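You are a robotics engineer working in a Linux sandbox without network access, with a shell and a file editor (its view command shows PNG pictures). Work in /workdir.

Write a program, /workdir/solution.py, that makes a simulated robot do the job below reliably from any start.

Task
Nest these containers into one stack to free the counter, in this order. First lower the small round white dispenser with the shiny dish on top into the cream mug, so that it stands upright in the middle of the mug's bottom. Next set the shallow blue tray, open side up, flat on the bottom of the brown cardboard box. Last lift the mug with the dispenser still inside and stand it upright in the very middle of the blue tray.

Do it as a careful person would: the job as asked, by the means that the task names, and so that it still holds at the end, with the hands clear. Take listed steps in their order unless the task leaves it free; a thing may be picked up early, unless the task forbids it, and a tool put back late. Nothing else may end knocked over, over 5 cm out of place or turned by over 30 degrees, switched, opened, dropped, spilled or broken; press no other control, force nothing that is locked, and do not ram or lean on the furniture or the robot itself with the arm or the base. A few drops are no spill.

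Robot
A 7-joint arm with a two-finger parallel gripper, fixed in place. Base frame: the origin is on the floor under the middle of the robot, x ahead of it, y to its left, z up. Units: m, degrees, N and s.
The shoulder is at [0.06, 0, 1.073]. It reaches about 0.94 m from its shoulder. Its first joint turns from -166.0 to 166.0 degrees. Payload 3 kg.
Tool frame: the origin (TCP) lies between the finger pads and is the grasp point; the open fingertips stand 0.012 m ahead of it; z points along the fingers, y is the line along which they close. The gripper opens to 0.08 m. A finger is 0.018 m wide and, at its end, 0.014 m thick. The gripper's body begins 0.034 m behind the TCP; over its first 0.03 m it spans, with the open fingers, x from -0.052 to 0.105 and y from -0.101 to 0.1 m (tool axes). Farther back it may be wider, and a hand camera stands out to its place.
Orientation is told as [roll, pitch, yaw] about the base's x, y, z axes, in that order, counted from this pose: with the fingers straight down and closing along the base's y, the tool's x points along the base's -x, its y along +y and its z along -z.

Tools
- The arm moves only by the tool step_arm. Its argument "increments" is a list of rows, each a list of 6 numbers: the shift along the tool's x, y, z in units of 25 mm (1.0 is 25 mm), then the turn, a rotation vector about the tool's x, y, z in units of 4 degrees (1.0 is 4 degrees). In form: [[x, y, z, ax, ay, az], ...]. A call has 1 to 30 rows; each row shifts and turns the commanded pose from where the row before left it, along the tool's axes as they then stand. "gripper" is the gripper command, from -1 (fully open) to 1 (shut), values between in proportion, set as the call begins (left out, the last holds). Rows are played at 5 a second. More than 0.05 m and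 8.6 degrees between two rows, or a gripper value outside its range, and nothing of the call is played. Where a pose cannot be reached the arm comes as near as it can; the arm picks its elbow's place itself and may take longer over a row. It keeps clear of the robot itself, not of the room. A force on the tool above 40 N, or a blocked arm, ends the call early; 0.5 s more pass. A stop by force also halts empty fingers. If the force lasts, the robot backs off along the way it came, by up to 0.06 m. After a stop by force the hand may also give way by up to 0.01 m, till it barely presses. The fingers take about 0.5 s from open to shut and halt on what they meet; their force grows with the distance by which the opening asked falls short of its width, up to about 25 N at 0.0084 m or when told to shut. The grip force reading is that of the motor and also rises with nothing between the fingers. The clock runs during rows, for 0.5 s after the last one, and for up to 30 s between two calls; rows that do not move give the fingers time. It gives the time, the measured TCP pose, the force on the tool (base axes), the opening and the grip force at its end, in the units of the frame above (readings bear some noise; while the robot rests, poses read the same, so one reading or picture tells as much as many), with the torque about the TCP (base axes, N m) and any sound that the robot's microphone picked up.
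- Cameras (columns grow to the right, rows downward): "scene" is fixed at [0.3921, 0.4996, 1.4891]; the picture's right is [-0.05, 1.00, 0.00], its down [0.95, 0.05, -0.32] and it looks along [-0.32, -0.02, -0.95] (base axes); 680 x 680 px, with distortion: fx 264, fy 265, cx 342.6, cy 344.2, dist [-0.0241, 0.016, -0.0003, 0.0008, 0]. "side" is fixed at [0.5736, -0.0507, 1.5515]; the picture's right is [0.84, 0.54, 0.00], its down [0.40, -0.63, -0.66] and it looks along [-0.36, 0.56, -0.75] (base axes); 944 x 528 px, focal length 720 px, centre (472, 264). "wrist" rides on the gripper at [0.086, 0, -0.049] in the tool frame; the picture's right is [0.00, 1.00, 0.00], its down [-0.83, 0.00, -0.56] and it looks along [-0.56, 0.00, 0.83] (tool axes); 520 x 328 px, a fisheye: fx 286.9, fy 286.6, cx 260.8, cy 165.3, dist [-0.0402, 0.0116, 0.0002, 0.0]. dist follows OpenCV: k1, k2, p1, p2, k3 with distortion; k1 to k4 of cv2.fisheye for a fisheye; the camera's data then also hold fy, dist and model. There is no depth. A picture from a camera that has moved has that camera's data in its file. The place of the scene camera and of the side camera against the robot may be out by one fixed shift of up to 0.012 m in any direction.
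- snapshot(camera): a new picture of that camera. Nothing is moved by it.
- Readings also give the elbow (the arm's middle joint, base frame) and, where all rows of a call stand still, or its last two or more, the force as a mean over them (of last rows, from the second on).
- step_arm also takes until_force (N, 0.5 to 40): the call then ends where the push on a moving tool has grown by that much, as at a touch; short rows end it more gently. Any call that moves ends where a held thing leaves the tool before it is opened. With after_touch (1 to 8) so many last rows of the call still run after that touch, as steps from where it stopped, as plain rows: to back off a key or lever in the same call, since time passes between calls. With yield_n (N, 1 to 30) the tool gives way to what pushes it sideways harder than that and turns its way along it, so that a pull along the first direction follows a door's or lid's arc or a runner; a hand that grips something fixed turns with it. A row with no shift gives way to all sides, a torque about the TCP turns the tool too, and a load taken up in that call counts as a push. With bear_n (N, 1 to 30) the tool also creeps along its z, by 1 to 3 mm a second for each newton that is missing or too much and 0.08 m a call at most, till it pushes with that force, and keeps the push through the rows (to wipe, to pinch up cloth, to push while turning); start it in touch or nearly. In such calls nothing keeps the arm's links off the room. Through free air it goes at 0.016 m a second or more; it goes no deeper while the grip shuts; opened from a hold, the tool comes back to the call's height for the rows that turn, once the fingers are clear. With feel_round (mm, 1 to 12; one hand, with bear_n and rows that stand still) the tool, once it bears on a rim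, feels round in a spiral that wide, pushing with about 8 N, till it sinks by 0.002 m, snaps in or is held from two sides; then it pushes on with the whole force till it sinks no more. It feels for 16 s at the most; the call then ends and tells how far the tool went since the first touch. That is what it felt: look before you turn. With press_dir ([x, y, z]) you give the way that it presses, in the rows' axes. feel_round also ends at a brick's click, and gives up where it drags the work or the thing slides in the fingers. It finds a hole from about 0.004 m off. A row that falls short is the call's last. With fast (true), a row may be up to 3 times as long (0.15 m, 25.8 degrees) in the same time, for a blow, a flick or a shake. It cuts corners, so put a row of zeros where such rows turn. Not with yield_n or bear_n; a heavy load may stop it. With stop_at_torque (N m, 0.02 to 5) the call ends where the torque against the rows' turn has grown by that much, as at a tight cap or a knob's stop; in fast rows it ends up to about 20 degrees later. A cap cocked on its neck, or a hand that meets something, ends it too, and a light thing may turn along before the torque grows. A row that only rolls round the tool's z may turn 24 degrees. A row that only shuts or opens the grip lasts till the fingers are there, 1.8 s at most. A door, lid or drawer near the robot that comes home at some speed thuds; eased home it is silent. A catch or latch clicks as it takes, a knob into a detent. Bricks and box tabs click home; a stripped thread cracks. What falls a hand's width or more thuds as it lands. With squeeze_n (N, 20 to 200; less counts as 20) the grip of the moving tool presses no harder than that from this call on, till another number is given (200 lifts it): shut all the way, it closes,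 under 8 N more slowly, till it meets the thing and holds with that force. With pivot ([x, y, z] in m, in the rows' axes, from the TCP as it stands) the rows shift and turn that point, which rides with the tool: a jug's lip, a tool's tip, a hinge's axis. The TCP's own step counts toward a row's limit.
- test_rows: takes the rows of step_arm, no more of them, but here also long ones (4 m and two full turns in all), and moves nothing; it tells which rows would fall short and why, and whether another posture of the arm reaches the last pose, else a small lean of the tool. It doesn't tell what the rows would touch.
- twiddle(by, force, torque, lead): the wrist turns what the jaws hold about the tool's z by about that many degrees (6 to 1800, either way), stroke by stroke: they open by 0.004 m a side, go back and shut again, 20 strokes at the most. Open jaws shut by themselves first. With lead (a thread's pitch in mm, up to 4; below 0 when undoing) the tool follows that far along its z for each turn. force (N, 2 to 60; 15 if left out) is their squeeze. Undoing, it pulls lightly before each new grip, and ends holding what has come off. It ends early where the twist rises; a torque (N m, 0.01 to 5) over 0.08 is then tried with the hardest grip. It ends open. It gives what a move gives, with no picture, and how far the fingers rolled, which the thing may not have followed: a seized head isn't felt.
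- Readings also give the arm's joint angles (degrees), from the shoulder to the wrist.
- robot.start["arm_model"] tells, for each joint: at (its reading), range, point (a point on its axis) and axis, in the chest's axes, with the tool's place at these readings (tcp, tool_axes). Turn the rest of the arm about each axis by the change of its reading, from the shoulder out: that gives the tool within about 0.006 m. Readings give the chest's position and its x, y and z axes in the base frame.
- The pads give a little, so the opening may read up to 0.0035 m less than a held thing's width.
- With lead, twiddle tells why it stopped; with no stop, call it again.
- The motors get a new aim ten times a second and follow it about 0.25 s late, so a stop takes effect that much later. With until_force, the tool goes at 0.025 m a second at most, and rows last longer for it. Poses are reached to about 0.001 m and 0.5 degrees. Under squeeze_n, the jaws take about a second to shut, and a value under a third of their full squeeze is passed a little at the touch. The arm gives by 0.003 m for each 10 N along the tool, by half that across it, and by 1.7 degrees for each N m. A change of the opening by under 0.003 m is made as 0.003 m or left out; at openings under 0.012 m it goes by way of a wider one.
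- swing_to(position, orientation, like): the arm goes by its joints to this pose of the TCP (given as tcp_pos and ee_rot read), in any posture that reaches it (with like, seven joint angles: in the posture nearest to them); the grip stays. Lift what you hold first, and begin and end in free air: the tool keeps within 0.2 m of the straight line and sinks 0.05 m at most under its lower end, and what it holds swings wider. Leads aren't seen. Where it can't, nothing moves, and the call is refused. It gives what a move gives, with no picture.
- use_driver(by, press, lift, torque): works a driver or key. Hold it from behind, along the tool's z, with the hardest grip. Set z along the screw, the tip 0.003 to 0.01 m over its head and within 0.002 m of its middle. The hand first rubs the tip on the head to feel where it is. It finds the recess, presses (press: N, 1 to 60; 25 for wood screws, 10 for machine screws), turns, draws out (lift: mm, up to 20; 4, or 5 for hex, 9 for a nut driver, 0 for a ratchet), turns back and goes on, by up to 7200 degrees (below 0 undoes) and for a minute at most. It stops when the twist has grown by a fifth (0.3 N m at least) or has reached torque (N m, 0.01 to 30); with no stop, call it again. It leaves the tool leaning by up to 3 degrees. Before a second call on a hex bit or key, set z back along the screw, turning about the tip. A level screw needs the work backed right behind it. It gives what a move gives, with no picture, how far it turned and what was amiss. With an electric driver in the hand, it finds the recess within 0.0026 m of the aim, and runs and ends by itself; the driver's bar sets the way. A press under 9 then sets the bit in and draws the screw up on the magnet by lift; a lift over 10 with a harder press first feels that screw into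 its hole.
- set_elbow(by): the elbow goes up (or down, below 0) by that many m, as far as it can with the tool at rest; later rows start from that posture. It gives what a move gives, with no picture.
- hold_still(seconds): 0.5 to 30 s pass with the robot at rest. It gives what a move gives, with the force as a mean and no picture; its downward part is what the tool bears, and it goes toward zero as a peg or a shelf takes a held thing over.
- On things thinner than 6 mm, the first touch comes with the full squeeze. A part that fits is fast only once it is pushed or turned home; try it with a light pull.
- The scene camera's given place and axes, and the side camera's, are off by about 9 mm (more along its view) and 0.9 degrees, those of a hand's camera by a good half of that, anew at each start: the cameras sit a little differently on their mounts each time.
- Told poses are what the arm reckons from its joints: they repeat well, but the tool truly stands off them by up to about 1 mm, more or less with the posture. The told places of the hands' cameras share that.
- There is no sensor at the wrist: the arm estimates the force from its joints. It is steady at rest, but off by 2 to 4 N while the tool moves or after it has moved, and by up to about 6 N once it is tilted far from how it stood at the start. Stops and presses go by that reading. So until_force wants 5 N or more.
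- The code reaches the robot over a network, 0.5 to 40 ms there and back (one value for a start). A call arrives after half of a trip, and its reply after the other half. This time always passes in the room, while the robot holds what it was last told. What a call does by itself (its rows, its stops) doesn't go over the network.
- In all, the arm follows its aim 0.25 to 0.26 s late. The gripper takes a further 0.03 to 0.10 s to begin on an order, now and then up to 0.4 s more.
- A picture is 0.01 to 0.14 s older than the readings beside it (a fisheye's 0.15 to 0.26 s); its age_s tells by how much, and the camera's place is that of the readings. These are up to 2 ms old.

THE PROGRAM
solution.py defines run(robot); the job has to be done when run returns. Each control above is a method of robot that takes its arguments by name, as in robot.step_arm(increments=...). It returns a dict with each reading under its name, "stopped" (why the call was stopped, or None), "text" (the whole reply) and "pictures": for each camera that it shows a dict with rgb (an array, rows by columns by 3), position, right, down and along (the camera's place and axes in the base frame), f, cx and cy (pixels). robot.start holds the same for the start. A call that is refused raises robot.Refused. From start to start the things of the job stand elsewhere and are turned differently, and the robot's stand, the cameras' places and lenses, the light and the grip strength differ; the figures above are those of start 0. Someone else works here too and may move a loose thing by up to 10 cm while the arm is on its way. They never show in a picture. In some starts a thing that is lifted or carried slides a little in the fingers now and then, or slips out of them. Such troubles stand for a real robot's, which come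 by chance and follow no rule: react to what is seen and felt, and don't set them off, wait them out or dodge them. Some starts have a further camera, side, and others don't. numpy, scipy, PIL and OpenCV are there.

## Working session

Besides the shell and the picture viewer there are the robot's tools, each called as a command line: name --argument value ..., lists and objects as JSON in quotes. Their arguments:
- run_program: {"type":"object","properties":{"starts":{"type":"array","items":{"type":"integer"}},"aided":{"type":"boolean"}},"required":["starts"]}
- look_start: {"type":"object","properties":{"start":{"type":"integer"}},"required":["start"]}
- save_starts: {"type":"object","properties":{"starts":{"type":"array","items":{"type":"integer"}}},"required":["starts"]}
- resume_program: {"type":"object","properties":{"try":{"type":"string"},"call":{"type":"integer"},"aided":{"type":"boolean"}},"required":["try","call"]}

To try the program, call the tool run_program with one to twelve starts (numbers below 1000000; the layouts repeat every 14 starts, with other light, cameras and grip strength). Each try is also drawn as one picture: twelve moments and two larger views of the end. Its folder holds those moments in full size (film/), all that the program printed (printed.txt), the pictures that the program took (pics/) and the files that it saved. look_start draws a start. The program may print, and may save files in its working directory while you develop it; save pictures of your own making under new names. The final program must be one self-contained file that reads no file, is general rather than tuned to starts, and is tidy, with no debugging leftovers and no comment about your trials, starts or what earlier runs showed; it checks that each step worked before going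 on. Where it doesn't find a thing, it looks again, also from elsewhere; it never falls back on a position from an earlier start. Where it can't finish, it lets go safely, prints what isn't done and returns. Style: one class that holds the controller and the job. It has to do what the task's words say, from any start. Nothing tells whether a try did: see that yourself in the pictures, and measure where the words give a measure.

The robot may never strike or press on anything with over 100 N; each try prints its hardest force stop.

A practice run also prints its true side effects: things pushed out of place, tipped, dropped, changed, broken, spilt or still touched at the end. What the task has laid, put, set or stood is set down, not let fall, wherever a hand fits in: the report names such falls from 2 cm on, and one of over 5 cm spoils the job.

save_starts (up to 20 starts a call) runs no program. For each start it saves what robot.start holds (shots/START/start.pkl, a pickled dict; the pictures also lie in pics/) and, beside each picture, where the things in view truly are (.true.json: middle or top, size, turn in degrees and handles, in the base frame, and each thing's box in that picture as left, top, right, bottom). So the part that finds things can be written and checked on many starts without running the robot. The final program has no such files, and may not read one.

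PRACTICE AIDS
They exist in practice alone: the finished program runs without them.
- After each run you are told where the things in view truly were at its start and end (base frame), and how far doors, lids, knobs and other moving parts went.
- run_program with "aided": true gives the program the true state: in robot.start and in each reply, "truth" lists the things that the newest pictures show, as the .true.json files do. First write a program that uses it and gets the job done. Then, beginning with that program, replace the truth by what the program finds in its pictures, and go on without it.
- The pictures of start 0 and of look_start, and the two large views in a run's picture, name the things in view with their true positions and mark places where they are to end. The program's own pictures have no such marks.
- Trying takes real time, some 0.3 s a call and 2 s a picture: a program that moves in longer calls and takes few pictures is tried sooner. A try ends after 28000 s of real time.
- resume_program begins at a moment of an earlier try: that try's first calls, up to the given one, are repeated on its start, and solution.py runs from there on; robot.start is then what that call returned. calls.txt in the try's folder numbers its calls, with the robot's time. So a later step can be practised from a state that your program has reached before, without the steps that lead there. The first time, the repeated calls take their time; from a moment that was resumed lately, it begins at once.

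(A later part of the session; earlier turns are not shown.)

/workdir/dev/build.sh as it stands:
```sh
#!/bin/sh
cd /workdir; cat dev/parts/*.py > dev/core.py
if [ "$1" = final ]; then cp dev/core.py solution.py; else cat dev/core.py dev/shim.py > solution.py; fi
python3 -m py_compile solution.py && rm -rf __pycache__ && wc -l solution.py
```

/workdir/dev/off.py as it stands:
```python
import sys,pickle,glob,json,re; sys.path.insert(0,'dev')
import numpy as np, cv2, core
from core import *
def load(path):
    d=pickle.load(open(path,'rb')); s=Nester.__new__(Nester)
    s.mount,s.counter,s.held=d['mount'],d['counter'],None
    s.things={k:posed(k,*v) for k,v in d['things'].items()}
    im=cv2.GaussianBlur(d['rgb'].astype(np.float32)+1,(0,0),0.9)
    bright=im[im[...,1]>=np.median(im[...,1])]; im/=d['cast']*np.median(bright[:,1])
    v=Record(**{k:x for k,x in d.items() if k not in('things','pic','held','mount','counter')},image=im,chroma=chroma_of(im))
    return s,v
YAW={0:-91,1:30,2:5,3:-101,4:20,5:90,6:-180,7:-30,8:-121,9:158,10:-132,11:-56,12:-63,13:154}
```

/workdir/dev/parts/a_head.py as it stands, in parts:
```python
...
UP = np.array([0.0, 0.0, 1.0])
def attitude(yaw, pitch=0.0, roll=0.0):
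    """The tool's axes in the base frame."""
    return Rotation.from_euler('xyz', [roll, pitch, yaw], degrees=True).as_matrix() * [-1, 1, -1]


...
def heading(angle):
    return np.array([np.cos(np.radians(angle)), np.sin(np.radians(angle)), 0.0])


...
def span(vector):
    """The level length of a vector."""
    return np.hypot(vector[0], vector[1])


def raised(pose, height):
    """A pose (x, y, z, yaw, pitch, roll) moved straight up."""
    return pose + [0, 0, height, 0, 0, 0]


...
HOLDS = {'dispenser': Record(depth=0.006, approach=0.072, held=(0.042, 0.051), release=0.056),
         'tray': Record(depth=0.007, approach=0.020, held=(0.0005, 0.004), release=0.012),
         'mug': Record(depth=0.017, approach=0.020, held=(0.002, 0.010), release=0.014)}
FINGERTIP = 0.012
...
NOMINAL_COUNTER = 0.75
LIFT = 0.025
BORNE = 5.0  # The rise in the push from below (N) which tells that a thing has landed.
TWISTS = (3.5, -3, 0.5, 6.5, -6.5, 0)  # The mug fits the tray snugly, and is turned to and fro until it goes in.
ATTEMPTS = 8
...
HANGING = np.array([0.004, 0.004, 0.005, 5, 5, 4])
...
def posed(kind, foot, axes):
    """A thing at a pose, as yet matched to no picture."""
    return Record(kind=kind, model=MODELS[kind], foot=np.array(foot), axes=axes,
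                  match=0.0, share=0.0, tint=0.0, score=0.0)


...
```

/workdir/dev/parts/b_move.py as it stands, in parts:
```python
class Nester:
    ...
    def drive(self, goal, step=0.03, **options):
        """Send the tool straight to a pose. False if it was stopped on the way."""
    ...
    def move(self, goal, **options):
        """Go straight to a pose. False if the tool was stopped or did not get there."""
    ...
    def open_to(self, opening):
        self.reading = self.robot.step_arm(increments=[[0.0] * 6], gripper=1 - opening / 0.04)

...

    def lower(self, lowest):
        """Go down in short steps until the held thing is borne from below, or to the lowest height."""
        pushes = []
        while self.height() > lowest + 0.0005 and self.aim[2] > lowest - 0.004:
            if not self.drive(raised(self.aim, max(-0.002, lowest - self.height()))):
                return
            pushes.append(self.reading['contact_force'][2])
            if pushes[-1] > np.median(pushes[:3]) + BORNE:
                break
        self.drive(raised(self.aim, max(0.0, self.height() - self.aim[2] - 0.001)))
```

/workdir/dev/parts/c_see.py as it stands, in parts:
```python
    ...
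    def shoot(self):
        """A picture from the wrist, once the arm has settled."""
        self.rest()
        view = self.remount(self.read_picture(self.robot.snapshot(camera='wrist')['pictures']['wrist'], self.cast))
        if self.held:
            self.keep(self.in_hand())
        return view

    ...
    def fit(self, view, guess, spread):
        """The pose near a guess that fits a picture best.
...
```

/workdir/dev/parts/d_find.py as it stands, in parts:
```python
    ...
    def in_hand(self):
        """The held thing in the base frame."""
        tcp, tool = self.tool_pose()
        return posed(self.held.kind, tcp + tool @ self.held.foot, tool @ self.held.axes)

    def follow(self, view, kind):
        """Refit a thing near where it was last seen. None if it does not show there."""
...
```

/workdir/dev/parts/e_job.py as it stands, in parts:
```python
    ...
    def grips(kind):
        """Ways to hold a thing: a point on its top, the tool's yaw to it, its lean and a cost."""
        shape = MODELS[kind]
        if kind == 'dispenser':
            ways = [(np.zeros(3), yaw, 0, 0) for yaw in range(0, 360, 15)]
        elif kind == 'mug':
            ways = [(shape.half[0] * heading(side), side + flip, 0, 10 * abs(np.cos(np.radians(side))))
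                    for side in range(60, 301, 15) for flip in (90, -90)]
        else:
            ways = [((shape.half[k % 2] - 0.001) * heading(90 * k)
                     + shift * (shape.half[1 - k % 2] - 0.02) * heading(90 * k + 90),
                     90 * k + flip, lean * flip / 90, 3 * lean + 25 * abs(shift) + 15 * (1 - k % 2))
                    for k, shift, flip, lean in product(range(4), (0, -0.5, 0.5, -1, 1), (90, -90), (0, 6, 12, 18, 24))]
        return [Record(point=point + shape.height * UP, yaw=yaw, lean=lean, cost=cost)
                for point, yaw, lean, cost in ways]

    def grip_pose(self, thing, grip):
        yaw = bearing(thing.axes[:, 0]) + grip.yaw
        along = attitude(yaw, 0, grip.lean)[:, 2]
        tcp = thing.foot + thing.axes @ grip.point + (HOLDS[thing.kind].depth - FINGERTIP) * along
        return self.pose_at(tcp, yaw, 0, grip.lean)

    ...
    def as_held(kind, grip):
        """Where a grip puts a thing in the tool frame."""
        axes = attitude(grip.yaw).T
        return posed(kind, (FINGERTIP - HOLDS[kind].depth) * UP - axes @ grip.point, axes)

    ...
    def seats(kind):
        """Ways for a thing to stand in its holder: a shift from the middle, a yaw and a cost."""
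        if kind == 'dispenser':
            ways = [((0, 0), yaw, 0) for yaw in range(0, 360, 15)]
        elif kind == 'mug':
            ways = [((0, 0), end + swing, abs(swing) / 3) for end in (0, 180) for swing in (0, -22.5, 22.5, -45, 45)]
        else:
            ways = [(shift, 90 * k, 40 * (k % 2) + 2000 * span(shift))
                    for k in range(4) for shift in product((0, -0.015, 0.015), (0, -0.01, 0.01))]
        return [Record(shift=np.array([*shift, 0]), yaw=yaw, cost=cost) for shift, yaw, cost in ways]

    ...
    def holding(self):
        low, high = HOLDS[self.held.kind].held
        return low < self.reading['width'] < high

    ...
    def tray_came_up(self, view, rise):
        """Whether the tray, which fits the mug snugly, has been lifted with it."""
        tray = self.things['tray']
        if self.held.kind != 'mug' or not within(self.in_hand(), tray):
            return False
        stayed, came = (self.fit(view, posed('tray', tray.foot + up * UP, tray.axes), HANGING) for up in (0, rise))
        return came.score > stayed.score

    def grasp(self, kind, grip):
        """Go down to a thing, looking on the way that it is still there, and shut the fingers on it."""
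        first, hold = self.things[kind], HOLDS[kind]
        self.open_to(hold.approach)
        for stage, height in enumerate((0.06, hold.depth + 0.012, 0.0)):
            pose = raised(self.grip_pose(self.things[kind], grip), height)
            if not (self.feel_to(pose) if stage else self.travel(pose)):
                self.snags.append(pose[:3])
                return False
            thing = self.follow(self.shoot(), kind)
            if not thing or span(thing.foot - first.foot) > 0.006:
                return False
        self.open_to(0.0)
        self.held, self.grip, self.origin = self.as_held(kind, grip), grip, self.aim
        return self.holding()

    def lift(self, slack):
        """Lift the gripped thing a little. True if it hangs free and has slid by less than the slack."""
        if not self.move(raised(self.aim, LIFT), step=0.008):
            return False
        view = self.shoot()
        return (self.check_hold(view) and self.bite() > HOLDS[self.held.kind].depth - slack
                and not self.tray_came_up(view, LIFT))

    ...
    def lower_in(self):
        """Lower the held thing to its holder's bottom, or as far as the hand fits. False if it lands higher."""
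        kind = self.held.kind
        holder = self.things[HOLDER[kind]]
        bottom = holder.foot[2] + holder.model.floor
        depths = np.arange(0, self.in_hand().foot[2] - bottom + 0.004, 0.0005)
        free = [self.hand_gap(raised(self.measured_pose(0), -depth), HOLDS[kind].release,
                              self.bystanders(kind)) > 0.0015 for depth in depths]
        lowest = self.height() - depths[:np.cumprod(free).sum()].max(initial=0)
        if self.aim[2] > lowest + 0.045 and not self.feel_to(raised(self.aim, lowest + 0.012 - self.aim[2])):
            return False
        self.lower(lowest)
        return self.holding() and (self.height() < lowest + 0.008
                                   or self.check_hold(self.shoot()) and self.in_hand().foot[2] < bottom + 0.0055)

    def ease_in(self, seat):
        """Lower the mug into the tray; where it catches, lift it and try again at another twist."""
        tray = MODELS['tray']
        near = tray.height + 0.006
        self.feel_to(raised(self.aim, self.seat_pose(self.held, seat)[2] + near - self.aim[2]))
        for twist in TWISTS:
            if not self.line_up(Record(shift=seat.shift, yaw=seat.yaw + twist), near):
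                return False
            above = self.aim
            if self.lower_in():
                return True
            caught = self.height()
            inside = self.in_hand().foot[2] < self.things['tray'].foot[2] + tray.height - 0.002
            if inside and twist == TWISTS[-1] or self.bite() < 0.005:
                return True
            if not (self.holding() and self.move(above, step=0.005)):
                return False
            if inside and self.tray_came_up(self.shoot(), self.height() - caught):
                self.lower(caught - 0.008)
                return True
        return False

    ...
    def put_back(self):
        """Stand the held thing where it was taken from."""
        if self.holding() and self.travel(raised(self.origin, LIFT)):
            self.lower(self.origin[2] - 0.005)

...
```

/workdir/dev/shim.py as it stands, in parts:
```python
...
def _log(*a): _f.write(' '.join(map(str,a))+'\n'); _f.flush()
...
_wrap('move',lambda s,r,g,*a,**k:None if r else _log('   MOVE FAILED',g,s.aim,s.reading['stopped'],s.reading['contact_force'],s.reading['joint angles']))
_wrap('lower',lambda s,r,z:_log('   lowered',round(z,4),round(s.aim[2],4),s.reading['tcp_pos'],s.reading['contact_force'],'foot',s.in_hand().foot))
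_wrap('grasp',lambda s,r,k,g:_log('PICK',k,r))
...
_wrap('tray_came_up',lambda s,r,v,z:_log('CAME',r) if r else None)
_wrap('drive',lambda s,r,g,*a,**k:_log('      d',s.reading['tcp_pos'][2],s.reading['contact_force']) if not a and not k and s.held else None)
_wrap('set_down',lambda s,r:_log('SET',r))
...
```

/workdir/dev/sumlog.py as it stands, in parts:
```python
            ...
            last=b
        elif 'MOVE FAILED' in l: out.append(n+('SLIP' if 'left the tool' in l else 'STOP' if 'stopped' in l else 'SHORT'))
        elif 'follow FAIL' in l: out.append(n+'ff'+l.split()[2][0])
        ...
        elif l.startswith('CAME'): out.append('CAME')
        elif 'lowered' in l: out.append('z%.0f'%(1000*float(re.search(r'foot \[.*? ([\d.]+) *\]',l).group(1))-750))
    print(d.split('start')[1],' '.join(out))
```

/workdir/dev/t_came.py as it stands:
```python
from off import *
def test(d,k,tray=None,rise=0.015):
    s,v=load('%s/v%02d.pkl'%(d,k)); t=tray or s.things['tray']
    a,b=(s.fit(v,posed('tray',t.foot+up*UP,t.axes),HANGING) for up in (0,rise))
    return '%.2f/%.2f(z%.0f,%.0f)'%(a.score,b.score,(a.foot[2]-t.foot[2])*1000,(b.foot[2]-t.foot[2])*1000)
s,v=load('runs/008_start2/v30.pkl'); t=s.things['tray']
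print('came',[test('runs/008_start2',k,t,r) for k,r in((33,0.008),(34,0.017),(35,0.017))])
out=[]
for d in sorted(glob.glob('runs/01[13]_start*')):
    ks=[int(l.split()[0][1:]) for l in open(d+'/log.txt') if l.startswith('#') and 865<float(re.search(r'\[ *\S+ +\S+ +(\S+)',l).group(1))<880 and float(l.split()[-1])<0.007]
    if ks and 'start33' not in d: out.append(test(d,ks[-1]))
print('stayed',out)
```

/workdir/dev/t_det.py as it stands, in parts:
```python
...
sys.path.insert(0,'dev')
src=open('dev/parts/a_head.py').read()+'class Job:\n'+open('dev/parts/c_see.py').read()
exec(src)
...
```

```bash
cd /workdir && sed -i 's/t.axes),HANGING)/t.axes),HANGING\/3)/' dev/t_came.py && python3 dev/t_came.py
```

```text
came ['0.86/0.89(z6,8)', '0.38/0.50(z0,20)', '0.36/0.44(z0,18)']
stayed ['0.90/0.66(z0,15)', '0.90/0.65(z0,14)', '0.90/0.72(z0,14)', '0.91/0.86(z-0,14)', '0.89/0.67(z-0,14)', '0.91/0.89(z-0,14)', '0.91/0.71(z0,14)', '0.88/0.46(z0,15)', '0.91/0.90(z-0,14)', '0.91/0.90(z-0,14)', '0.90/0.72(z0,14)', '0.91/0.86(z-0,14)', '0.90/0.71(z-0,14)', '0.90/0.68(z0,14)', '0.90/0.70(z0,14)', '0.91/0.90(z-0,14)', '0.90/0.68(z-0,13)', '0.90/0.89(z-0,14)', '0.90/0.63(z1,14)', '0.89/0.57(z0,13)', '0.91/0.87(z0,14)', '0.91/0.90(z-0,14)', '0.91/0.74(z0,14)']
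```

```bash
cd /workdir && python3 - <<'E'
s=open('dev/t_came.py').read().replace('HANGING/3','HANGING')
s=s.replace("""'%.2f/%.2f(z%.0f,%.0f)'%(a.score,b.score,(a.foot[2]-t.foot[2])*1000,(b.foot[2]-t.foot[2])*1000)""","""'%.2f/%.2f'%(a.score-30*np.linalg.norm(a.foot-t.foot),b.score-30*np.linalg.norm(b.foot-t.foot-rise*UP))""")
open('dev/t_came.py','w').write(s)
E
python3 dev/t_came.py
```

```text
came ['0.65/0.87', '0.31/0.74', '0.32/0.33']
stayed ['0.89/0.61', '0.88/0.56', '0.89/0.65', '0.90/0.81', '0.83/0.62', '0.88/0.81', '0.88/0.61', '0.86/0.42', '0.89/0.81', '0.89/0.79', '0.88/0.60', '0.90/0.77', '0.88/0.55', '0.86/0.58', '0.89/0.55', '0.89/0.80', '0.89/0.56', '0.89/0.79', '0.85/0.56', '0.85/0.42', '0.89/0.80', '0.90/0.82', '0.89/0.60']
```

```bash
cd /workdir && python3 - <<'E'
import sys; sys.path.insert(0,'dev'); from ed import sub
sub('e_job.py',('''        stayed, came = (self.fit(view, posed('tray', tray.foot + up * UP, tray.axes), HANGING) for up in (0, rise))
        return came.score > stayed.score
''','''        guesses = [posed('tray', tray.foot + up * UP, tray.axes) for up in (0, rise)]
        fits = [self.fit(view, guess, HANGING) for guess in guesses]
        stayed, came = (fit.score - 30 * np.linalg.norm(fit.foot - guess.foot) for fit, guess in zip(fits, guesses))
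        return came > stayed
'''))
E
sh dev/build.sh
```

```text
1092 solution.py
```

run_program --starts '[44,45,46,47,48,49,50,51,52,53,54,55]'

```text
start 44: the program ran to its end; ended at 218 s after 201 calls; force stops 0; side effects: none; picture: runs/017_start44/film.png
truly, at the start (base frame, m): alcohol dispenser middle [0.373, 0.465, 0.784], turned -70.0 degrees; mug middle [0.386, 0.25, 0.797], turned 5.0 degrees; parts tray middle [0.455, 0.746, 0.759], turned -93.0 degrees; box for repaired phones top [0.568, 0.56, 0.752], turned 0.0 degrees; notebook middle [0.638, 0.37, 0.756], turned 85.0 degrees
truly, at the end (base frame, m): alcohol dispenser middle [0.568, 0.558, 0.796], turned -58.0 degrees; mug middle [0.587, 0.56, 0.802], turned 4.0 degrees; parts tray middle [0.569, 0.559, 0.762], turned -179.0 degrees; box for repaired phones top [0.568, 0.56, 0.752], turned 0.0 degrees; box for repaired phones middle [0.568, 0.56, 0.78], turned 0.0 degrees; notebook middle [0.638, 0.37, 0.756], turned 85.0 degrees; pliers middle [0.627, 0.722, 0.758], turned -15.0 degrees; insulating tape middle [0.508, 0.86, 0.759], turned 0.0 degrees
Done: the dispenser stands in the mug, the mug in the tray and the tray in the box.

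start 45: the program ran to its end; ended at 220 s after 208 calls; force stops 0; side effects: none; picture: runs/017_start45/film.png
truly, at the start (base frame, m): alcohol dispenser middle [0.409, 0.553, 0.784], turned 20.0 degrees; mug middle [0.476, 0.33, 0.797], turned -101.0 degrees; parts tray middle [0.364, 0.67, 0.759], turned 114.0 degrees; box for repaired phones top [0.611, 0.51, 0.752], turned 0.0 degrees
truly, at the end (base frame, m): alcohol dispenser middle [0.614, 0.502, 0.796], turned -69.0 degrees; mug middle [0.593, 0.503, 0.802], turned -177.0 degrees; parts tray middle [0.612, 0.503, 0.762], turned -1.0 degrees; box for repaired phones top [0.611, 0.51, 0.752], turned 0.0 degrees; box for repaired phones middle [0.611, 0.51, 0.78], turned 0.0 degrees; notebook middle [0.681, 0.32, 0.756], turned 85.0 degrees; pliers middle [0.67, 0.672, 0.758], turned -15.0 degrees; insulating tape middle [0.551, 0.81, 0.759], turned 0.0 degrees; cotton bud pot middle [0.73, 0.82, 0.797], turned 0.0 degrees
Done: the dispenser stands in the mug, the mug in the tray and the tray in the box.

start 46: the program ran to its end; ended at 226 s after 203 calls; force stops 0; side effects: none; picture: runs/017_start46/film.png
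truly, at the start (base frame, m): alcohol dispenser middle [0.308, 0.507, 0.785], turned -93.0 degrees; mug middle [0.343, 0.275, 0.797], turned 20.0 degrees; parts tray middle [0.388, 0.742, 0.759], turned 140.0 degrees; box for repaired phones top [0.604, 0.51, 0.752], turned 0.0 degrees
truly, at the end (base frame, m): alcohol dispenser middle [0.605, 0.511, 0.796], turned -123.0 degrees; mug middle [0.619, 0.515, 0.802], turned 1.0 degrees; parts tray middle [0.602, 0.515, 0.762], turned 0.0 degrees; box for repaired phones top [0.604, 0.51, 0.752], turned 0.0 degrees; box for repaired phones middle [0.604, 0.51, 0.78], turned 0.0 degrees; pliers middle [0.663, 0.672, 0.758], turned -15.0 degrees; notebook middle [0.674, 0.32, 0.756], turned 85.0 degrees; insulating tape middle [0.544, 0.81, 0.759], turned 0.0 degrees; cotton bud pot middle [0.73, 0.82, 0.797], turned 0.0 degrees
Done: the dispenser stands in the mug, the mug in the tray and the tray in the box.

start 47: the program ran to its end; ended at 180 s after 162 calls; force stops 0; side effects: none; picture: runs/017_start47/film.png
truly, at the start (base frame, m): alcohol dispenser middle [0.325, 0.396, 0.784], turned 136.0 degrees; mug middle [0.388, 0.234, 0.797], turned 90.0 degrees; parts tray middle [0.308, 0.632, 0.76], turned 84.0 degrees; box for repaired phones top [0.534, 0.51, 0.752], turned 0.0 degrees
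truly, at the end (base frame, m): alcohol dispenser middle [0.534, 0.515, 0.796], turned 51.0 degrees; mug middle [0.553, 0.518, 0.802], turned 5.0 degrees; parts tray middle [0.535, 0.517, 0.762], turned 1.0 degrees; box for repaired phones top [0.534, 0.51, 0.752], turned 0.0 degrees; box for repaired phones middle [0.534, 0.51, 0.78], turned 0.0 degrees; pliers middle [0.593, 0.672, 0.758], turned -15.0 degrees; notebook middle [0.604, 0.32, 0.756], turned 85.0 degrees; insulating tape middle [0.474, 0.81, 0.759], turned 0.0 degrees
truly, parts that move: orange cupboard door turns from 0 (shut) to 100 (open) degrees: 0 at the start, 0 to 0 on the way, 0 at the end
Done: the dispenser stands in the mug, the mug in the tray and the tray in the box.

start 48: the program ran to its end; ended at 172 s after 160 calls; force stops 0; side effects: none; picture: runs/017_start48/film.png
truly, at the start (base frame, m): alcohol dispenser middle [0.327, 0.416, 0.784], turned 108.0 degrees; mug middle [0.321, 0.318, 0.797], turned -180.0 degrees; parts tray middle [0.309, 0.602, 0.76], turned 71.0 degrees; box for repaired phones top [0.57, 0.5, 0.752], turned 0.0 degrees
truly, at the end (base frame, m): alcohol dispenser middle [0.571, 0.5, 0.796], turned 97.0 degrees; mug middle [0.554, 0.499, 0.802], turned -176.0 degrees; parts tray middle [0.572, 0.5, 0.762], turned 0.0 degrees; box for repaired phones top [0.57, 0.5, 0.752], turned 0.0 degrees; box for repaired phones middle [0.57, 0.5, 0.78], turned 0.0 degrees; pliers middle [0.629, 0.662, 0.758], turned -15.0 degrees; notebook middle [0.64, 0.31, 0.756], turned 85.0 degrees; insulating tape middle [0.51, 0.8, 0.759], turned 0.0 degrees
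Done: the dispenser stands in the mug, the mug in the tray and the tray in the box.

start 49: the program ran to its end; ended at 229 s after 228 calls; force stops 0; side effects: none; picture: runs/017_start49/film.png
truly, at the start (base frame, m): alcohol dispenser middle [0.392, 0.347, 0.784], turned -131.0 degrees; mug middle [0.386, 0.222, 0.797], turned -30.0 degrees; parts tray middle [0.314, 0.6, 0.76], turned 74.0 degrees; box for repaired phones top [0.521, 0.529, 0.752], turned -179.0 degrees; notebook middle [0.6, 0.32, 0.756], turned 85.0 degrees
truly, at the end (base frame, m): alcohol dispenser middle [0.519, 0.526, 0.796], turned -97.0 degrees; mug middle [0.541, 0.529, 0.802], turned 4.0 degrees; parts tray middle [0.523, 0.527, 0.762], turned 0.0 degrees; box for repaired phones top [0.522, 0.529, 0.752], turned -179.0 degrees; box for repaired phones middle [0.522, 0.529, 0.78], turned -179.0 degrees; pliers middle [0.589, 0.672, 0.758], turned -15.0 degrees; notebook middle [0.6, 0.32, 0.756], turned 85.0 degrees; insulating tape middle [0.47, 0.81, 0.759], turned 0.0 degrees; cotton bud pot middle [0.73, 0.82, 0.797], turned 0.0 degrees
truly, parts that move: orange cupboard door turns from 0 (shut) to 100 (open) degrees: 0 at the start, 0 to 0 on the way, 0 at the end
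Done: the dispenser stands in the mug, the mug in the tray and the tray in the box.

start 50: the program ran to its end; ended at 196 s after 186 calls; force stops 0; side effects: none; picture: runs/017_start50/film.png
truly, at the start (base frame, m): alcohol dispenser middle [0.316, 0.393, 0.784], turned -36.0 degrees; mug middle [0.327, 0.218, 0.797], turned -121.0 degrees; parts tray middle [0.344, 0.587, 0.759], turned 13.0 degrees; box for repaired phones top [0.57, 0.407, 0.752], turned 0.0 degrees
truly, at the end (base frame, m): alcohol dispenser middle [0.57, 0.408, 0.796], turned -115.0 degrees; mug middle [0.553, 0.407, 0.802], turned -179.0 degrees; parts tray middle [0.572, 0.407, 0.762], turned 0.0 degrees; box for repaired phones top [0.57, 0.407, 0.752], turned 0.0 degrees; box for repaired phones middle [0.57, 0.407, 0.78], turned 0.0 degrees; pliers middle [0.629, 0.569, 0.758], turned -15.0 degrees; notebook middle [0.64, 0.217, 0.756], turned 85.0 degrees; insulating tape middle [0.51, 0.707, 0.759], turned 0.0 degrees
truly, parts that move: orange cupboard door turns from 0 (shut) to 100 (open) degrees: 0 at the start, 0 to 0 on the way, 0 at the end
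Done: the dispenser stands in the mug, the mug in the tray and the tray in the box.

start 51: the program ran to its end; ended at 167 s after 158 calls; force stops 0; side effects: none; picture: runs/017_start51/film.png
truly, at the start (base frame, m): alcohol dispenser middle [0.363, 0.472, 0.784], turned -34.0 degrees; mug middle [0.352, 0.296, 0.797], turned 158.0 degrees; parts tray middle [0.382, 0.572, 0.759], turned -4.0 degrees; box for repaired phones top [0.57, 0.455, 0.752], turned 0.0 degrees
truly, at the end (base frame, m): alcohol dispenser middle [0.569, 0.453, 0.796], turned -17.0 degrees; mug middle [0.552, 0.454, 0.802], turned -179.0 degrees; parts tray middle [0.57, 0.454, 0.762], turned -1.0 degrees; box for repaired phones top [0.57, 0.455, 0.752], turned 0.0 degrees; box for repaired phones middle [0.57, 0.455, 0.78], turned 0.0 degrees; pliers middle [0.629, 0.617, 0.758], turned -15.0 degrees; notebook middle [0.64, 0.265, 0.756], turned 85.0 degrees; insulating tape middle [0.51, 0.755, 0.759], turned 0.0 degrees
truly, parts that move: orange cupboard door turns from 0 (shut) to 100 (open) degrees: 0 at the start, 0 to 0 on the way, 0 at the end
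Done: the dispenser stands in the mug, the mug in the tray and the tray in the box.

start 52: the program ran to its end; ended at 217 s after 206 calls; force stops 0; side effects: none; picture: runs/017_start52/film.png
truly, at the start (base frame, m): alcohol dispenser middle [0.361, 0.512, 0.784], turned -60.0 degrees; mug middle [0.362, 0.388, 0.797], turned -132.0 degrees; parts tray middle [0.376, 0.831, 0.76], turned -22.0 degrees; box for repaired phones top [0.548, 0.51, 0.752], turned 0.0 degrees; notebook middle [0.618, 0.32, 0.756], turned 85.0 degrees; box for repaired phones middle [0.548, 0.51, 0.78], turned 0.0 degrees
truly, at the end (base frame, m): alcohol dispenser middle [0.548, 0.504, 0.796], turned -100.0 degrees; mug middle [0.531, 0.508, 0.802], turned -176.0 degrees; parts tray middle [0.549, 0.509, 0.762], turned 0.0 degrees; box for repaired phones top [0.548, 0.51, 0.752], turned 0.0 degrees; box for repaired phones middle [0.548, 0.51, 0.78], turned 0.0 degrees; pliers middle [0.607, 0.672, 0.758], turned -15.0 degrees; notebook middle [0.618, 0.32, 0.756], turned 85.0 degrees; insulating tape middle [0.488, 0.81, 0.759], turned 0.0 degrees
Done: the dispenser stands in the mug, the mug in the tray and the tray in the box.

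start 53: the program ran to its end; ended at 188 s after 158 calls; force stops 0; side effects: alcohol tipped; mug tipped; picture: runs/017_start53/film.png
truly, at the start (base frame, m): alcohol dispenser middle [0.601, 0.003, 0.784], turned 119.0 degrees; mug middle [0.51, -0.074, 0.797], turned -56.0 degrees; parts tray middle [0.835, 0.344, 0.759], turned -113.0 degrees; box for repaired phones top [0.79, -0.016, 0.752], turned -45.0 degrees; box for repaired phones middle [0.79, -0.016, 0.78], turned -45.0 degrees; notebook middle [0.705, -0.2, 0.756], turned 40.0 degrees
truly, at the end (base frame, m): alcohol dispenser middle [0.442, -0.143, 0.781], turned 138.0 degrees; mug middle [0.469, -0.138, 0.781], turned -43.0 degrees; parts tray middle [0.792, -0.015, 0.762], turned 138.0 degrees; box for repaired phones top [0.79, -0.016, 0.752], turned -45.0 degrees
Stopped: the mug is not to be seen standing upright.
Not done: the mug into the tray.

start 54: the program ran to its end; ended at 175 s after 163 calls; force stops 0; side effects: none; picture: runs/017_start54/film.png
truly, at the start (base frame, m): alcohol dispenser middle [0.447, 0.439, 0.784], turned -11.0 degrees; mug middle [0.388, 0.302, 0.797], turned -63.0 degrees; parts tray middle [0.42, 0.556, 0.759], turned -7.0 degrees; box for repaired phones top [0.656, 0.56, 0.752], turned 0.0 degrees
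truly, at the end (base frame, m): alcohol dispenser middle [0.655, 0.563, 0.796], turned 55.0 degrees; mug middle [0.675, 0.564, 0.802], turned 4.0 degrees; parts tray middle [0.658, 0.562, 0.762], turned -1.0 degrees; box for repaired phones top [0.656, 0.56, 0.752], turned 0.0 degrees; box for repaired phones middle [0.656, 0.56, 0.78], turned 0.0 degrees; notebook middle [0.726, 0.37, 0.756], turned 85.0 degrees; pliers middle [0.715, 0.722, 0.758], turned -15.0 degrees; insulating tape middle [0.596, 0.86, 0.759], turned 0.0 degrees
truly, parts that move: orange cupboard door turns from 0 (shut) to 100 (open) degrees: 0 at the start, 0 to 0 on the way, 0 at the end
Done: the dispenser stands in the mug, the mug in the tray and the tray in the box.

start 55: the program ran to its end; ended at 198 s after 185 calls; force stops 0; side effects: none; picture: runs/017_start55/film.png
truly, at the start (base frame, m): alcohol dispenser middle [0.623, 0.101, 0.784], turned 44.0 degrees; mug middle [0.403, -0.063, 0.797], turned 154.0 degrees; parts tray middle [0.749, 0.285, 0.76], turned -162.0 degrees; box for repaired phones top [0.736, -0.015, 0.752], turned -45.0 degrees; box for repaired phones middle [0.736, -0.015, 0.78], turned -45.0 degrees; notebook middle [0.651, -0.199, 0.756], turned 40.0 degrees
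truly, at the end (base frame, m): alcohol dispenser middle [0.733, -0.017, 0.796], turned 16.0 degrees; mug middle [0.724, -0.002, 0.802], turned 132.0 degrees; parts tray middle [0.736, -0.015, 0.762], turned 135.0 degrees; box for repaired phones top [0.736, -0.015, 0.752], turned -45.0 degrees; box for repaired phones middle [0.736, -0.015, 0.78], turned -45.0 degrees; pliers middle [0.893, 0.058, 0.758], turned -60.0 degrees; notebook middle [0.651, -0.199, 0.756], turned 40.0 degrees; insulating tape middle [0.906, 0.24, 0.759], turned -45.0 degrees; cotton bud pot middle [1.096, 0.064, 0.797], turned -45.0 degrees
Done: the dispenser stands in the mug, the mug in the tray and the tray in the box.
```

```bash
cd /workdir && python3 dev/sumlog.py 017; grep -A18 "GRIP mug" runs/017_start53/log.txt | cut -c1-200; grep -h "MOVE FAILED" runs/01[137]_*/log.txt | awk '{print $6,$7}' | head -0; for d in runs/008_* runs/01[137]_*; do awk -v d=$d '/^GRIP/{k=$2; z=$0} /left the tool/{print d,k,$0}' $d/log.txt; done | sed -E 's/MOVE FAILED//; s/stopped in (row [0-9]+).*/\1/' | cut -c6-150
```

```text
44 #6nohandle |D #10ffd pick! #11nohandle #12nohandle #13nohandle #14nohandle #16ffd |D b7 z35 ok[-1.8 -0. 6.5] |T b5 z3 ok[ 1.7 -0.4 2.7] #32nohandle |M b17 z7 #41nohandle ok[0.4 0.2 2. ] ok[-1. -0.7 6.5] ok[ 1.2 -0.7 2.7] #44nohandle ok[0.4 0.2 2. ]
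45 |D b8 z35 ok[3.5 1.9 6.5] |T #16fft pick! #18fft |T b10 #22SLIP set! #24fft |T b7 z3 ok[ 0.4 -1. 2.7] |M b18 b10 z5 ok[-0.4 0.9 2. ] ok[ 3.1 -2. 6.5] ok[ 0.3 -6.6 2.7] ok[-0.4 0.8 2. ]
46 #6nohandle |D b6 z34 ok[ 5. -2. 6.5] |T #18fft pick! #20fft |T b8 z5 ok[1. 1.6 2.7] #28nohandle |M b18 z14 CAME z14 #39nohandle ok[-0.1 0.3 2. ] ok[ 4.1 -4. 6.5] ok[-2.6 4.6 2.7] #42nohandle ok[-0.2 0.2 2. ]
47 |D b6 z35 #12nod ok[-0.1 -1.3 6.5] |T b7 b5 z3 ok[0.8 1.3 2.7] |M b18 b11 z5 #30nohandle ok[0.6 0.4 2. ] ok[-0.6 -1.9 6.5] ok[0.3 6.6 2.7] #33nohandle ok[0.5 0.6 2. ]
48 |D b6 z35 ok[ 0.1 -1. 6.5] |T b9 z6 ok[1.5 1.4 2.7] |M b18 z6 ok[0.3 0.4 2. ] ok[ 0.1 -0.6 6.5] ok[1.3 0.4 2.7] ok[0.2 0.4 2. ]
49 |D b6 z34 ok[-4.4 0.3 6.5] |T #17SLIP lift! |T b8 z5 ok[0.9 0.1 2.7] |M b18 b15 z13 z13 z4 #43nohandle ok[0.8 0.2 2. ] ok[-4.2 -1.9 6.5] ok[ 1. -1.8 2.7] ok[0.9 0.2 2. ]
50 |D #8ffd pick! #10ffd |D b7 z35 #16nod ok[-0.6 -1. 6.5] |T b9 z6 ok[1.6 0.7 2.7] |M b17 z14 CAME z14 ok[-0.7 1.1 2. ] ok[-0.7 0.1 6.5] ok[ 1.7 -0.2 2.7] ok[-0.6 1.1 2. ]
51 |D b7 z36 ok[-0.9 -1.4 6.5] |T b7 z7 ok[-0.2 -1.1 2.7] |M b19 z7 ok[0.4 0.9 2. ] ok[-0.5 -1.9 6.5] ok[-0.5 -1.5 2.7] ok[0.4 0.9 2. ]
52 |D #10SLIP lift! |D #14ffd pick! #16ffd |D b7 z35 ok[ 0.7 -1.7 6.5] |T b7 b-1 z0 ok[0.6 0.7 2.7] |M b19 b17 z5 ok[-0.1 -0. 2. ] ok[-0.1 -5.4 6.5] ok[ 0.4 -0.5 2.7] ok[0.1 0. 2. ]
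53 |D b6 z33 #12nod ok[-0.2 -0.2 6.5] |T b5 z1 ok[2.3 1.8 2.7] |M b18 #26SLIP set! #28ffm #28nom #29ffm #29nom #30ffm #30nom #31ffm #31nom #32ffm #32nom #33nom #34nom #35nom #36nom #37nom #38nom
54 |D b6 z35 ok[0.2 1.6 6.5] |T b9 z6 ok[1.1 2.8 2.7] |M b18 z6 #30nohandle ok[-0.2 -0.1 2. ] ok[-1.7 0.4 6.5] ok[1.7 1.9 2.7] #33nohandle ok[ 0. -0.1 2. ]
55 |D b6 #10SLIP set! |D b6 z33 ok[-0.6 0.4 6.5] |T b7 b5 z2 ok[ 0.1 -0.1 2.7] |M b19 b17 z5 ok[0.2 0.9 2. ] ok[-2.8 -2. 6.5] ok[-0.5 -0.8 2.7] ok[0.2 1. 2. ]
GRIP mug [ 0.019  -0.0329  0.095 ] 390 0 [  0.4833  -0.0922   0.8396 -26.5      0.       0.    ]
#23 t123 [483.9 -93.1 898.7 -26.3   0.3   0.1] w 0.0198
   follow mug [500.6 -58.9 749.6] yaw -56.5 tilt 0.0 m0.92 s1.00 c0.96
#24 t126 [485.  -93.9 867.8 -26.3   0.3   0.1] w 0.0198
   follow mug [500.5 -59.1 749.6] yaw -56.5 tilt 0.0 m0.90 s0.88 c0.91
#25 t128 [485.  -93.6 838.6 -26.4   0.3   0.1] w 0.0198
   follow mug [500.8 -59.3 749.6] yaw -56.5 tilt 0.0 m0.89 s0.71 c0.87
PICK mug True
#26 t132 [485.1 -93.7 863.4 -26.3   0.2   0. ] w 0.0048
   hold True mug [501.5 -63.3 773.2] yaw -56.3 tilt 1.4 m0.94 s0.65 c0.78 [-1.6 34.5 90.2] bite 17.6
LIFT True
      d 0.9188 [-1.1, -0.9, -0.9]
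   MOVE FAILED [  0.4836  -0.0931   0.9192 -26.5      0.       0.    ] [  0.4846  -0.094    0.9188 -26.3      0.1      0.3   ] stopped in row 4: the held thing left the tool; the commanded pose is now
SET False
#27 t141 [764.3 -13.8 945.6  -1.3  10.    0.2] w 0.08
   follow box [789.6 -16.  749.6] yaw 134.9 tilt 0.0 m1.00 s0.99 c1.00
   follow tray [791.9 -14.3 752.3] yaw -42.3 tilt 0.0 m1.00 s1.00 c1.00
#28 t144 [503.7 -63.1 945.2  -7.9  19.8   0.1] w 0.08
   follow FAIL mug [505.6 -59.  749.6] yaw -56.3 tilt 0.0 m0.15 s1.00 c0.08
008_start11 dispenser     [ 0.6025  0.0035  0.8506 -0.      0.      0.    ] [ 0.6028  0.0021  0.8506  0.1     0.1    -0.1   ] row 4
008_start17 mug     [ 0.5157  0.3429  0.9182 80.      0.      0.    ] [ 0.5159  0.3438  0.9114 79.9    -0.2     0.2   ] row 4
011_start26 tray     [ 0.6012  0.561   0.8536 90.1916  0.      0.    ] [ 0.4005  0.5609  0.8539 84.3     0.2     0.    ] row 3
011_start26 mug     [ 0.3488  0.3394  0.9225 55.      0.      0.    ] [ 0.3493  0.3401  0.907  55.     -0.1    -0.2   ] row 3
011_start29 tray     [  0.3136   0.7373   0.7984 124.3518   0.       0.    ] [  0.3148   0.7373   0.7989 124.3      0.      -0.1   ] row 4
011_start29 tray     [  0.3016   0.6944   0.8523 123.8478   0.       0.    ] [  0.3008   0.6941   0.852  124.       0.1      0.    ] row 4
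013_start33 mug     [ 0.3482  0.2205  0.9208 89.4926  0.      0.    ] [ 0.3469  0.2213  0.9205 89.2    -0.1    -0.2   ] row 4
013_start34 tray     [ 0.346   0.589   0.8542 71.1127  0.      0.    ] [ 0.3468  0.5892  0.8535 71.2    -0.1    -0.2   ] row 4
013_start34 mug     [ 0.3643  0.2889  0.9189 40.      0.      0.    ] [ 0.3655  0.2881  0.9141 40.      0.      0.1   ] row 4
013_start39 tray     [ 0.784   0.3289  0.8514 66.4961  0.     -6.    ] [ 0.7847  0.3289  0.851  66.5     0.1    -5.9   ] row 4
013_start39 mug     [  0.484   -0.0929   0.9201 -25.       0.       0.    ] [  0.4845  -0.0935   0.908  -25.      -0.1      0.2   ] row 4
013_start43 mug     [ 0.5827  0.4395  0.9184 15.8239  0.0321  1.0763] [ 0.409   0.2933  0.9177 38.3     0.2     0.2   ] row 5
017_start45 tray     [0.5814 0.5345 0.8482 0.047  0.     0.    ] [ 0.4575  0.6211  0.8453 67.9     0.1    -0.1   ] row 7
017_start49 tray     [ 0.2762  0.6106  0.7974 73.7485  0.      0.    ] [ 0.2765  0.6116  0.7972 73.5    -0.1     0.2   ] row 4
017_start52 dispenser     [ 0.3613  0.5126  0.8501 60.      0.      0.    ] [ 0.3622  0.5116  0.8493 60.      0.      0.    ] row 4
017_start53 mug     [  0.4836  -0.0931   0.9192 -26.5      0.       0.    ] [  0.4846  -0.094    0.9188 -26.3      0.1      0.3   ] row 4
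017_start55 dispenser     [ 0.6232  0.1008  0.9373 -0.      0.      0.    ] [ 0.6236  0.101   0.8866 -0.1     0.     -0.2   ] row 3
```

```bash
cd /workdir && cp -r dev/parts dev/parts_rim && python3 - <<'E'
import sys; sys.path.insert(0,'dev'); from ed import sub
sub('a_head.py',("'mug': Record(depth=0.017, approach=0.020, held=(0.002, 0.010), release=0.014)","'mug': Record(depth=0.022, approach=0.080, held=(0.070, 0.0795), release=0.080)"))
sub('e_job.py',('''            ways = [(shape.half[0] * heading(side), side + flip, 0, 10 * abs(np.cos(np.radians(side))))
                    for side in range(60, 301, 15) for flip in (90, -90)]
''','''            ways = [(np.zeros(3), end + swing, 0, 0) for end in (0, 180) for swing in SWINGS]
'''),('for swing in (0, -22.5, 22.5, -45, 45)]','for swing in SWINGS]'))
sub('a_head.py',('LIFT = 0.025\n','LIFT = 0.025\nSWINGS = (0, -22.5, 22.5, -45, 45)\n'))
s=open('dev/parts/e_job.py').read()
a=s.index('    def grasp('); b=s.index('    def lift(')
s=s[:a]+'''    def grasp(self, kind, grip):
        """Go down round a thing, looking on the way that it is still there, and shut the fingers on it."""
        first, hold = self.things[kind], HOLDS[kind]
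        self.open_to(hold.approach)
        for height, go in ((0.06, self.travel), (hold.depth + 0.008, self.feel_to), (0.0, self.straddle)):
            pose = raised(self.grip_pose(self.things[kind], grip), height)
            if not go(pose):
                self.snags.append(pose[:3])
                return False
            thing = self.follow(self.shoot(), kind)
            if not thing or span(thing.foot - first.foot) > 0.006:
                return False
        self.open_to(0.0)
        self.held, self.grip, self.origin = self.as_held(kind, grip), grip, self.aim
        return self.holding()

'''+s[b:]
open('dev/parts/e_job.py','w').write(s)
s=open('dev/parts/b_move.py').read()
a=s.index('    def lower(self')
s=s[:a]+'''    def lower(self, goal):
        """Go down to a pose in short steps, steering by the measured pose. False if borne up before that."""
        pushes = []
        while self.height() > goal[2] + 0.0005 and self.aim[2] > goal[2] - 0.004:
            miss = goal[:3] - self.reading['tcp_pos']
            step = [*(0.5 * miss[:2]).clip(-0.001, 0.001), max(-0.002, miss[2])]
            if not self.drive(np.array([*(self.aim[:3] + step), *goal[3:]])):
                return False
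            pushes.append(self.reading['contact_force'][2])
            if pushes[-1] > np.median(pushes[:3]) + BORNE:
                break
        self.drive(raised(self.aim, max(0.0, self.height() - self.aim[2] - 0.001)))
        return self.height() < goal[2] + 0.002

    def straddle(self, goal):
        """Lower the open fingers to a pose; where one lands on something, try a little to either side."""
        above = self.aim[2] - goal[2]
        for side in (0, 0.001, -0.001, 0.002, -0.002):
            pose = goal + [*(side * attitude(*goal[3:])[:, 1]), 0, 0, 0]
            if self.move(raised(pose, above), step=0.005) and self.lower(pose):
                return True
        return False

'''
open('dev/parts/b_move.py','w').write(s)
sub('e_job.py',('        self.lower(lowest)\n','        self.lower(np.array([*over[:2], lowest, *self.aim[3:]]))\n'),
('''        if self.aim[2] > lowest + 0.045 and''','''        over = self.reading['tcp_pos']
        if self.aim[2] > lowest + 0.045 and'''),
('self.lower(caught - 0.008)','self.lower(raised(above, caught - 0.008 - above[2]))'),
('self.lower(self.origin[2] - 0.005)','self.lower(raised(self.origin, -0.005))'))
s=open('dev/shim.py').read()
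s=s.replace("lambda s,r,z:_log('   lowered',round(z,4),round(s.aim[2],4),s.reading['tcp_pos'],s.reading['contact_force'],'foot',s.in_hand().foot)","lambda s,r,z:_log('   lowered' if s.held else '   straddled',r,z[:3],s.reading['tcp_pos'],s.reading['contact_force'],'foot',s.held and s.in_hand().foot)")
s=s.replace("_log('      d',s.reading['tcp_pos'][2],s.reading['contact_force']) if not a and not k and s.held else None","_log('      d',s.reading['tcp_pos'],s.reading['contact_force']) if not a and not k and abs(s.aim[2]-s.counter)<0.135 else None")
open('dev/shim.py','w').write(s)
s=open('dev/sumlog.py').read()
s=s.replace("        elif 'lowered' in l","        elif 'straddled False' in l: out.append('catch')\n        elif 'lowered' in l")
open('dev/sumlog.py','w').write(s)
E
sh dev/build.sh
```

```text
1105 solution.py
```

run_program --starts '[53,33,34]'

```text
start 53: the program ran to its end; ended at 205 s after 208 calls; force stops 0; side effects: none; picture: runs/018_start53/film.png
truly, at the start (base frame, m): alcohol dispenser middle [0.601, 0.003, 0.784], turned 119.0 degrees; mug middle [0.51, -0.074, 0.797], turned -56.0 degrees; parts tray middle [0.835, 0.344, 0.759], turned -113.0 degrees; box for repaired phones top [0.79, -0.016, 0.752], turned -45.0 degrees; box for repaired phones middle [0.79, -0.016, 0.78], turned -45.0 degrees; notebook middle [0.705, -0.2, 0.756], turned 40.0 degrees
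truly, at the end (base frame, m): alcohol dispenser middle [0.792, -0.014, 0.796], turned 125.0 degrees; mug middle [0.806, -0.026, 0.802], turned -38.0 degrees; parts tray middle [0.792, -0.015, 0.762], turned 138.0 degrees; box for repaired phones top [0.79, -0.016, 0.752], turned -45.0 degrees; box for repaired phones middle [0.79, -0.016, 0.78], turned -45.0 degrees; pliers middle [0.946, 0.057, 0.758], turned -60.0 degrees; notebook middle [0.705, -0.2, 0.756], turned 40.0 degrees; cotton bud pot middle [1.096, 0.064, 0.797], turned -45.0 degrees; insulating tape middle [0.96, 0.238, 0.759], turned -45.0 degrees
Done: the dispenser stands in the mug, the mug in the tray and the tray in the box.

start 33: the program ran to its end; ended at 301 s after 312 calls; force stops 0; side effects: none; picture: runs/018_start33/film.png
truly, at the start (base frame, m): alcohol dispenser middle [0.325, 0.396, 0.784], turned 136.0 degrees; mug middle [0.388, 0.234, 0.797], turned 90.0 degrees; parts tray middle [0.308, 0.632, 0.76], turned 84.0 degrees; box for repaired phones top [0.534, 0.51, 0.752], turned 0.0 degrees
truly, at the end (base frame, m): alcohol dispenser middle [0.537, 0.509, 0.796], turned -146.0 degrees; mug middle [0.518, 0.509, 0.802], turned -175.0 degrees; parts tray middle [0.535, 0.51, 0.762], turned 1.0 degrees; box for repaired phones top [0.534, 0.51, 0.752], turned 0.0 degrees; box for repaired phones middle [0.534, 0.51, 0.78], turned 0.0 degrees; pliers middle [0.593, 0.672, 0.758], turned -15.0 degrees; notebook middle [0.604, 0.32, 0.756], turned 85.0 degrees; insulating tape middle [0.474, 0.81, 0.759], turned 0.0 degrees
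truly, parts that move: orange cupboard door turns from 0 (shut) to 100 (open) degrees: 0 at the start, 0 to 0 on the way, 0 at the end
Done: the dispenser stands in the mug, the mug in the tray and the tray in the box.

start 34: the program ran to its end; ended at 195 s after 199 calls; force stops 0; side effects: none; picture: runs/018_start34/film.png
truly, at the start (base frame, m): alcohol dispenser middle [0.327, 0.416, 0.784], turned 108.0 degrees; mug middle [0.321, 0.318, 0.797], turned -180.0 degrees; parts tray middle [0.309, 0.602, 0.76], turned 71.0 degrees; box for repaired phones top [0.57, 0.5, 0.752], turned 0.0 degrees; box for repaired phones middle [0.57, 0.5, 0.78], turned 0.0 degrees
truly, at the end (base frame, m): alcohol dispenser middle [0.57, 0.501, 0.796], turned 96.0 degrees; mug middle [0.553, 0.499, 0.802], turned -177.0 degrees; parts tray middle [0.571, 0.5, 0.762], turned -1.0 degrees; box for repaired phones top [0.57, 0.5, 0.752], turned 0.0 degrees; box for repaired phones middle [0.57, 0.5, 0.78], turned 0.0 degrees; pliers middle [0.629, 0.662, 0.758], turned -15.0 degrees; notebook middle [0.64, 0.31, 0.756], turned 85.0 degrees; insulating tape middle [0.51, 0.8, 0.759], turned 0.0 degrees
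truly, parts that move: orange cupboard door turns from 0 (shut) to 100 (open) degrees: 0 at the start, 0 to 0 on the way, 0 at the end
Done: the dispenser stands in the mug, the mug in the tray and the tray in the box.
```

```bash
cd /workdir && python3 dev/sumlog.py 018; ls runs | tail -5; wc -l dev/parts/*.py
```

```text
33 |D #7ffd pick! #9ffd |D b5 z34 ok[-1.6 -0.5 6.5] |T b6 z6 ok[1.1 0.2 2.7] |M catch catch catch catch catch pick! |M catch catch catch catch catch pick! |M b22 z5 ok[0.3 0.4 2. ] ok[ 1.5 -2. 6.5] ok[1.2 0.3 2.7] ok[0.1 0.4 2. ]
34 |D b6 z34 ok[-0.7 0.9 6.5] |T b5 z4 ok[0.6 0.1 2.7] |M b23 z5 ok[0.3 0.4 2. ] ok[-0.8 1. 6.5] ok[0.4 0.5 2.7] ok[0.3 0.5 2. ]
53 |D b6 z34 ok[0.6 0.1 6.5] |T b5 z1 ok[1.5 1.3 2.7] |M catch catch b23 z5 #30nohandle ok[ 0.8 -0.1 2. ] ok[0.6 0.7 6.5] ok[1.5 1.7 2.7] #33nohandle ok[ 0.7 -0.1 2. ]
017_start54
017_start55
018_start33
018_start34
018_start53
  269 dev/parts/a_head.py
  140 dev/parts/b_move.py
  194 dev/parts/c_see.py
  127 dev/parts/d_find.py
  323 dev/parts/e_job.py
 1053 total
```

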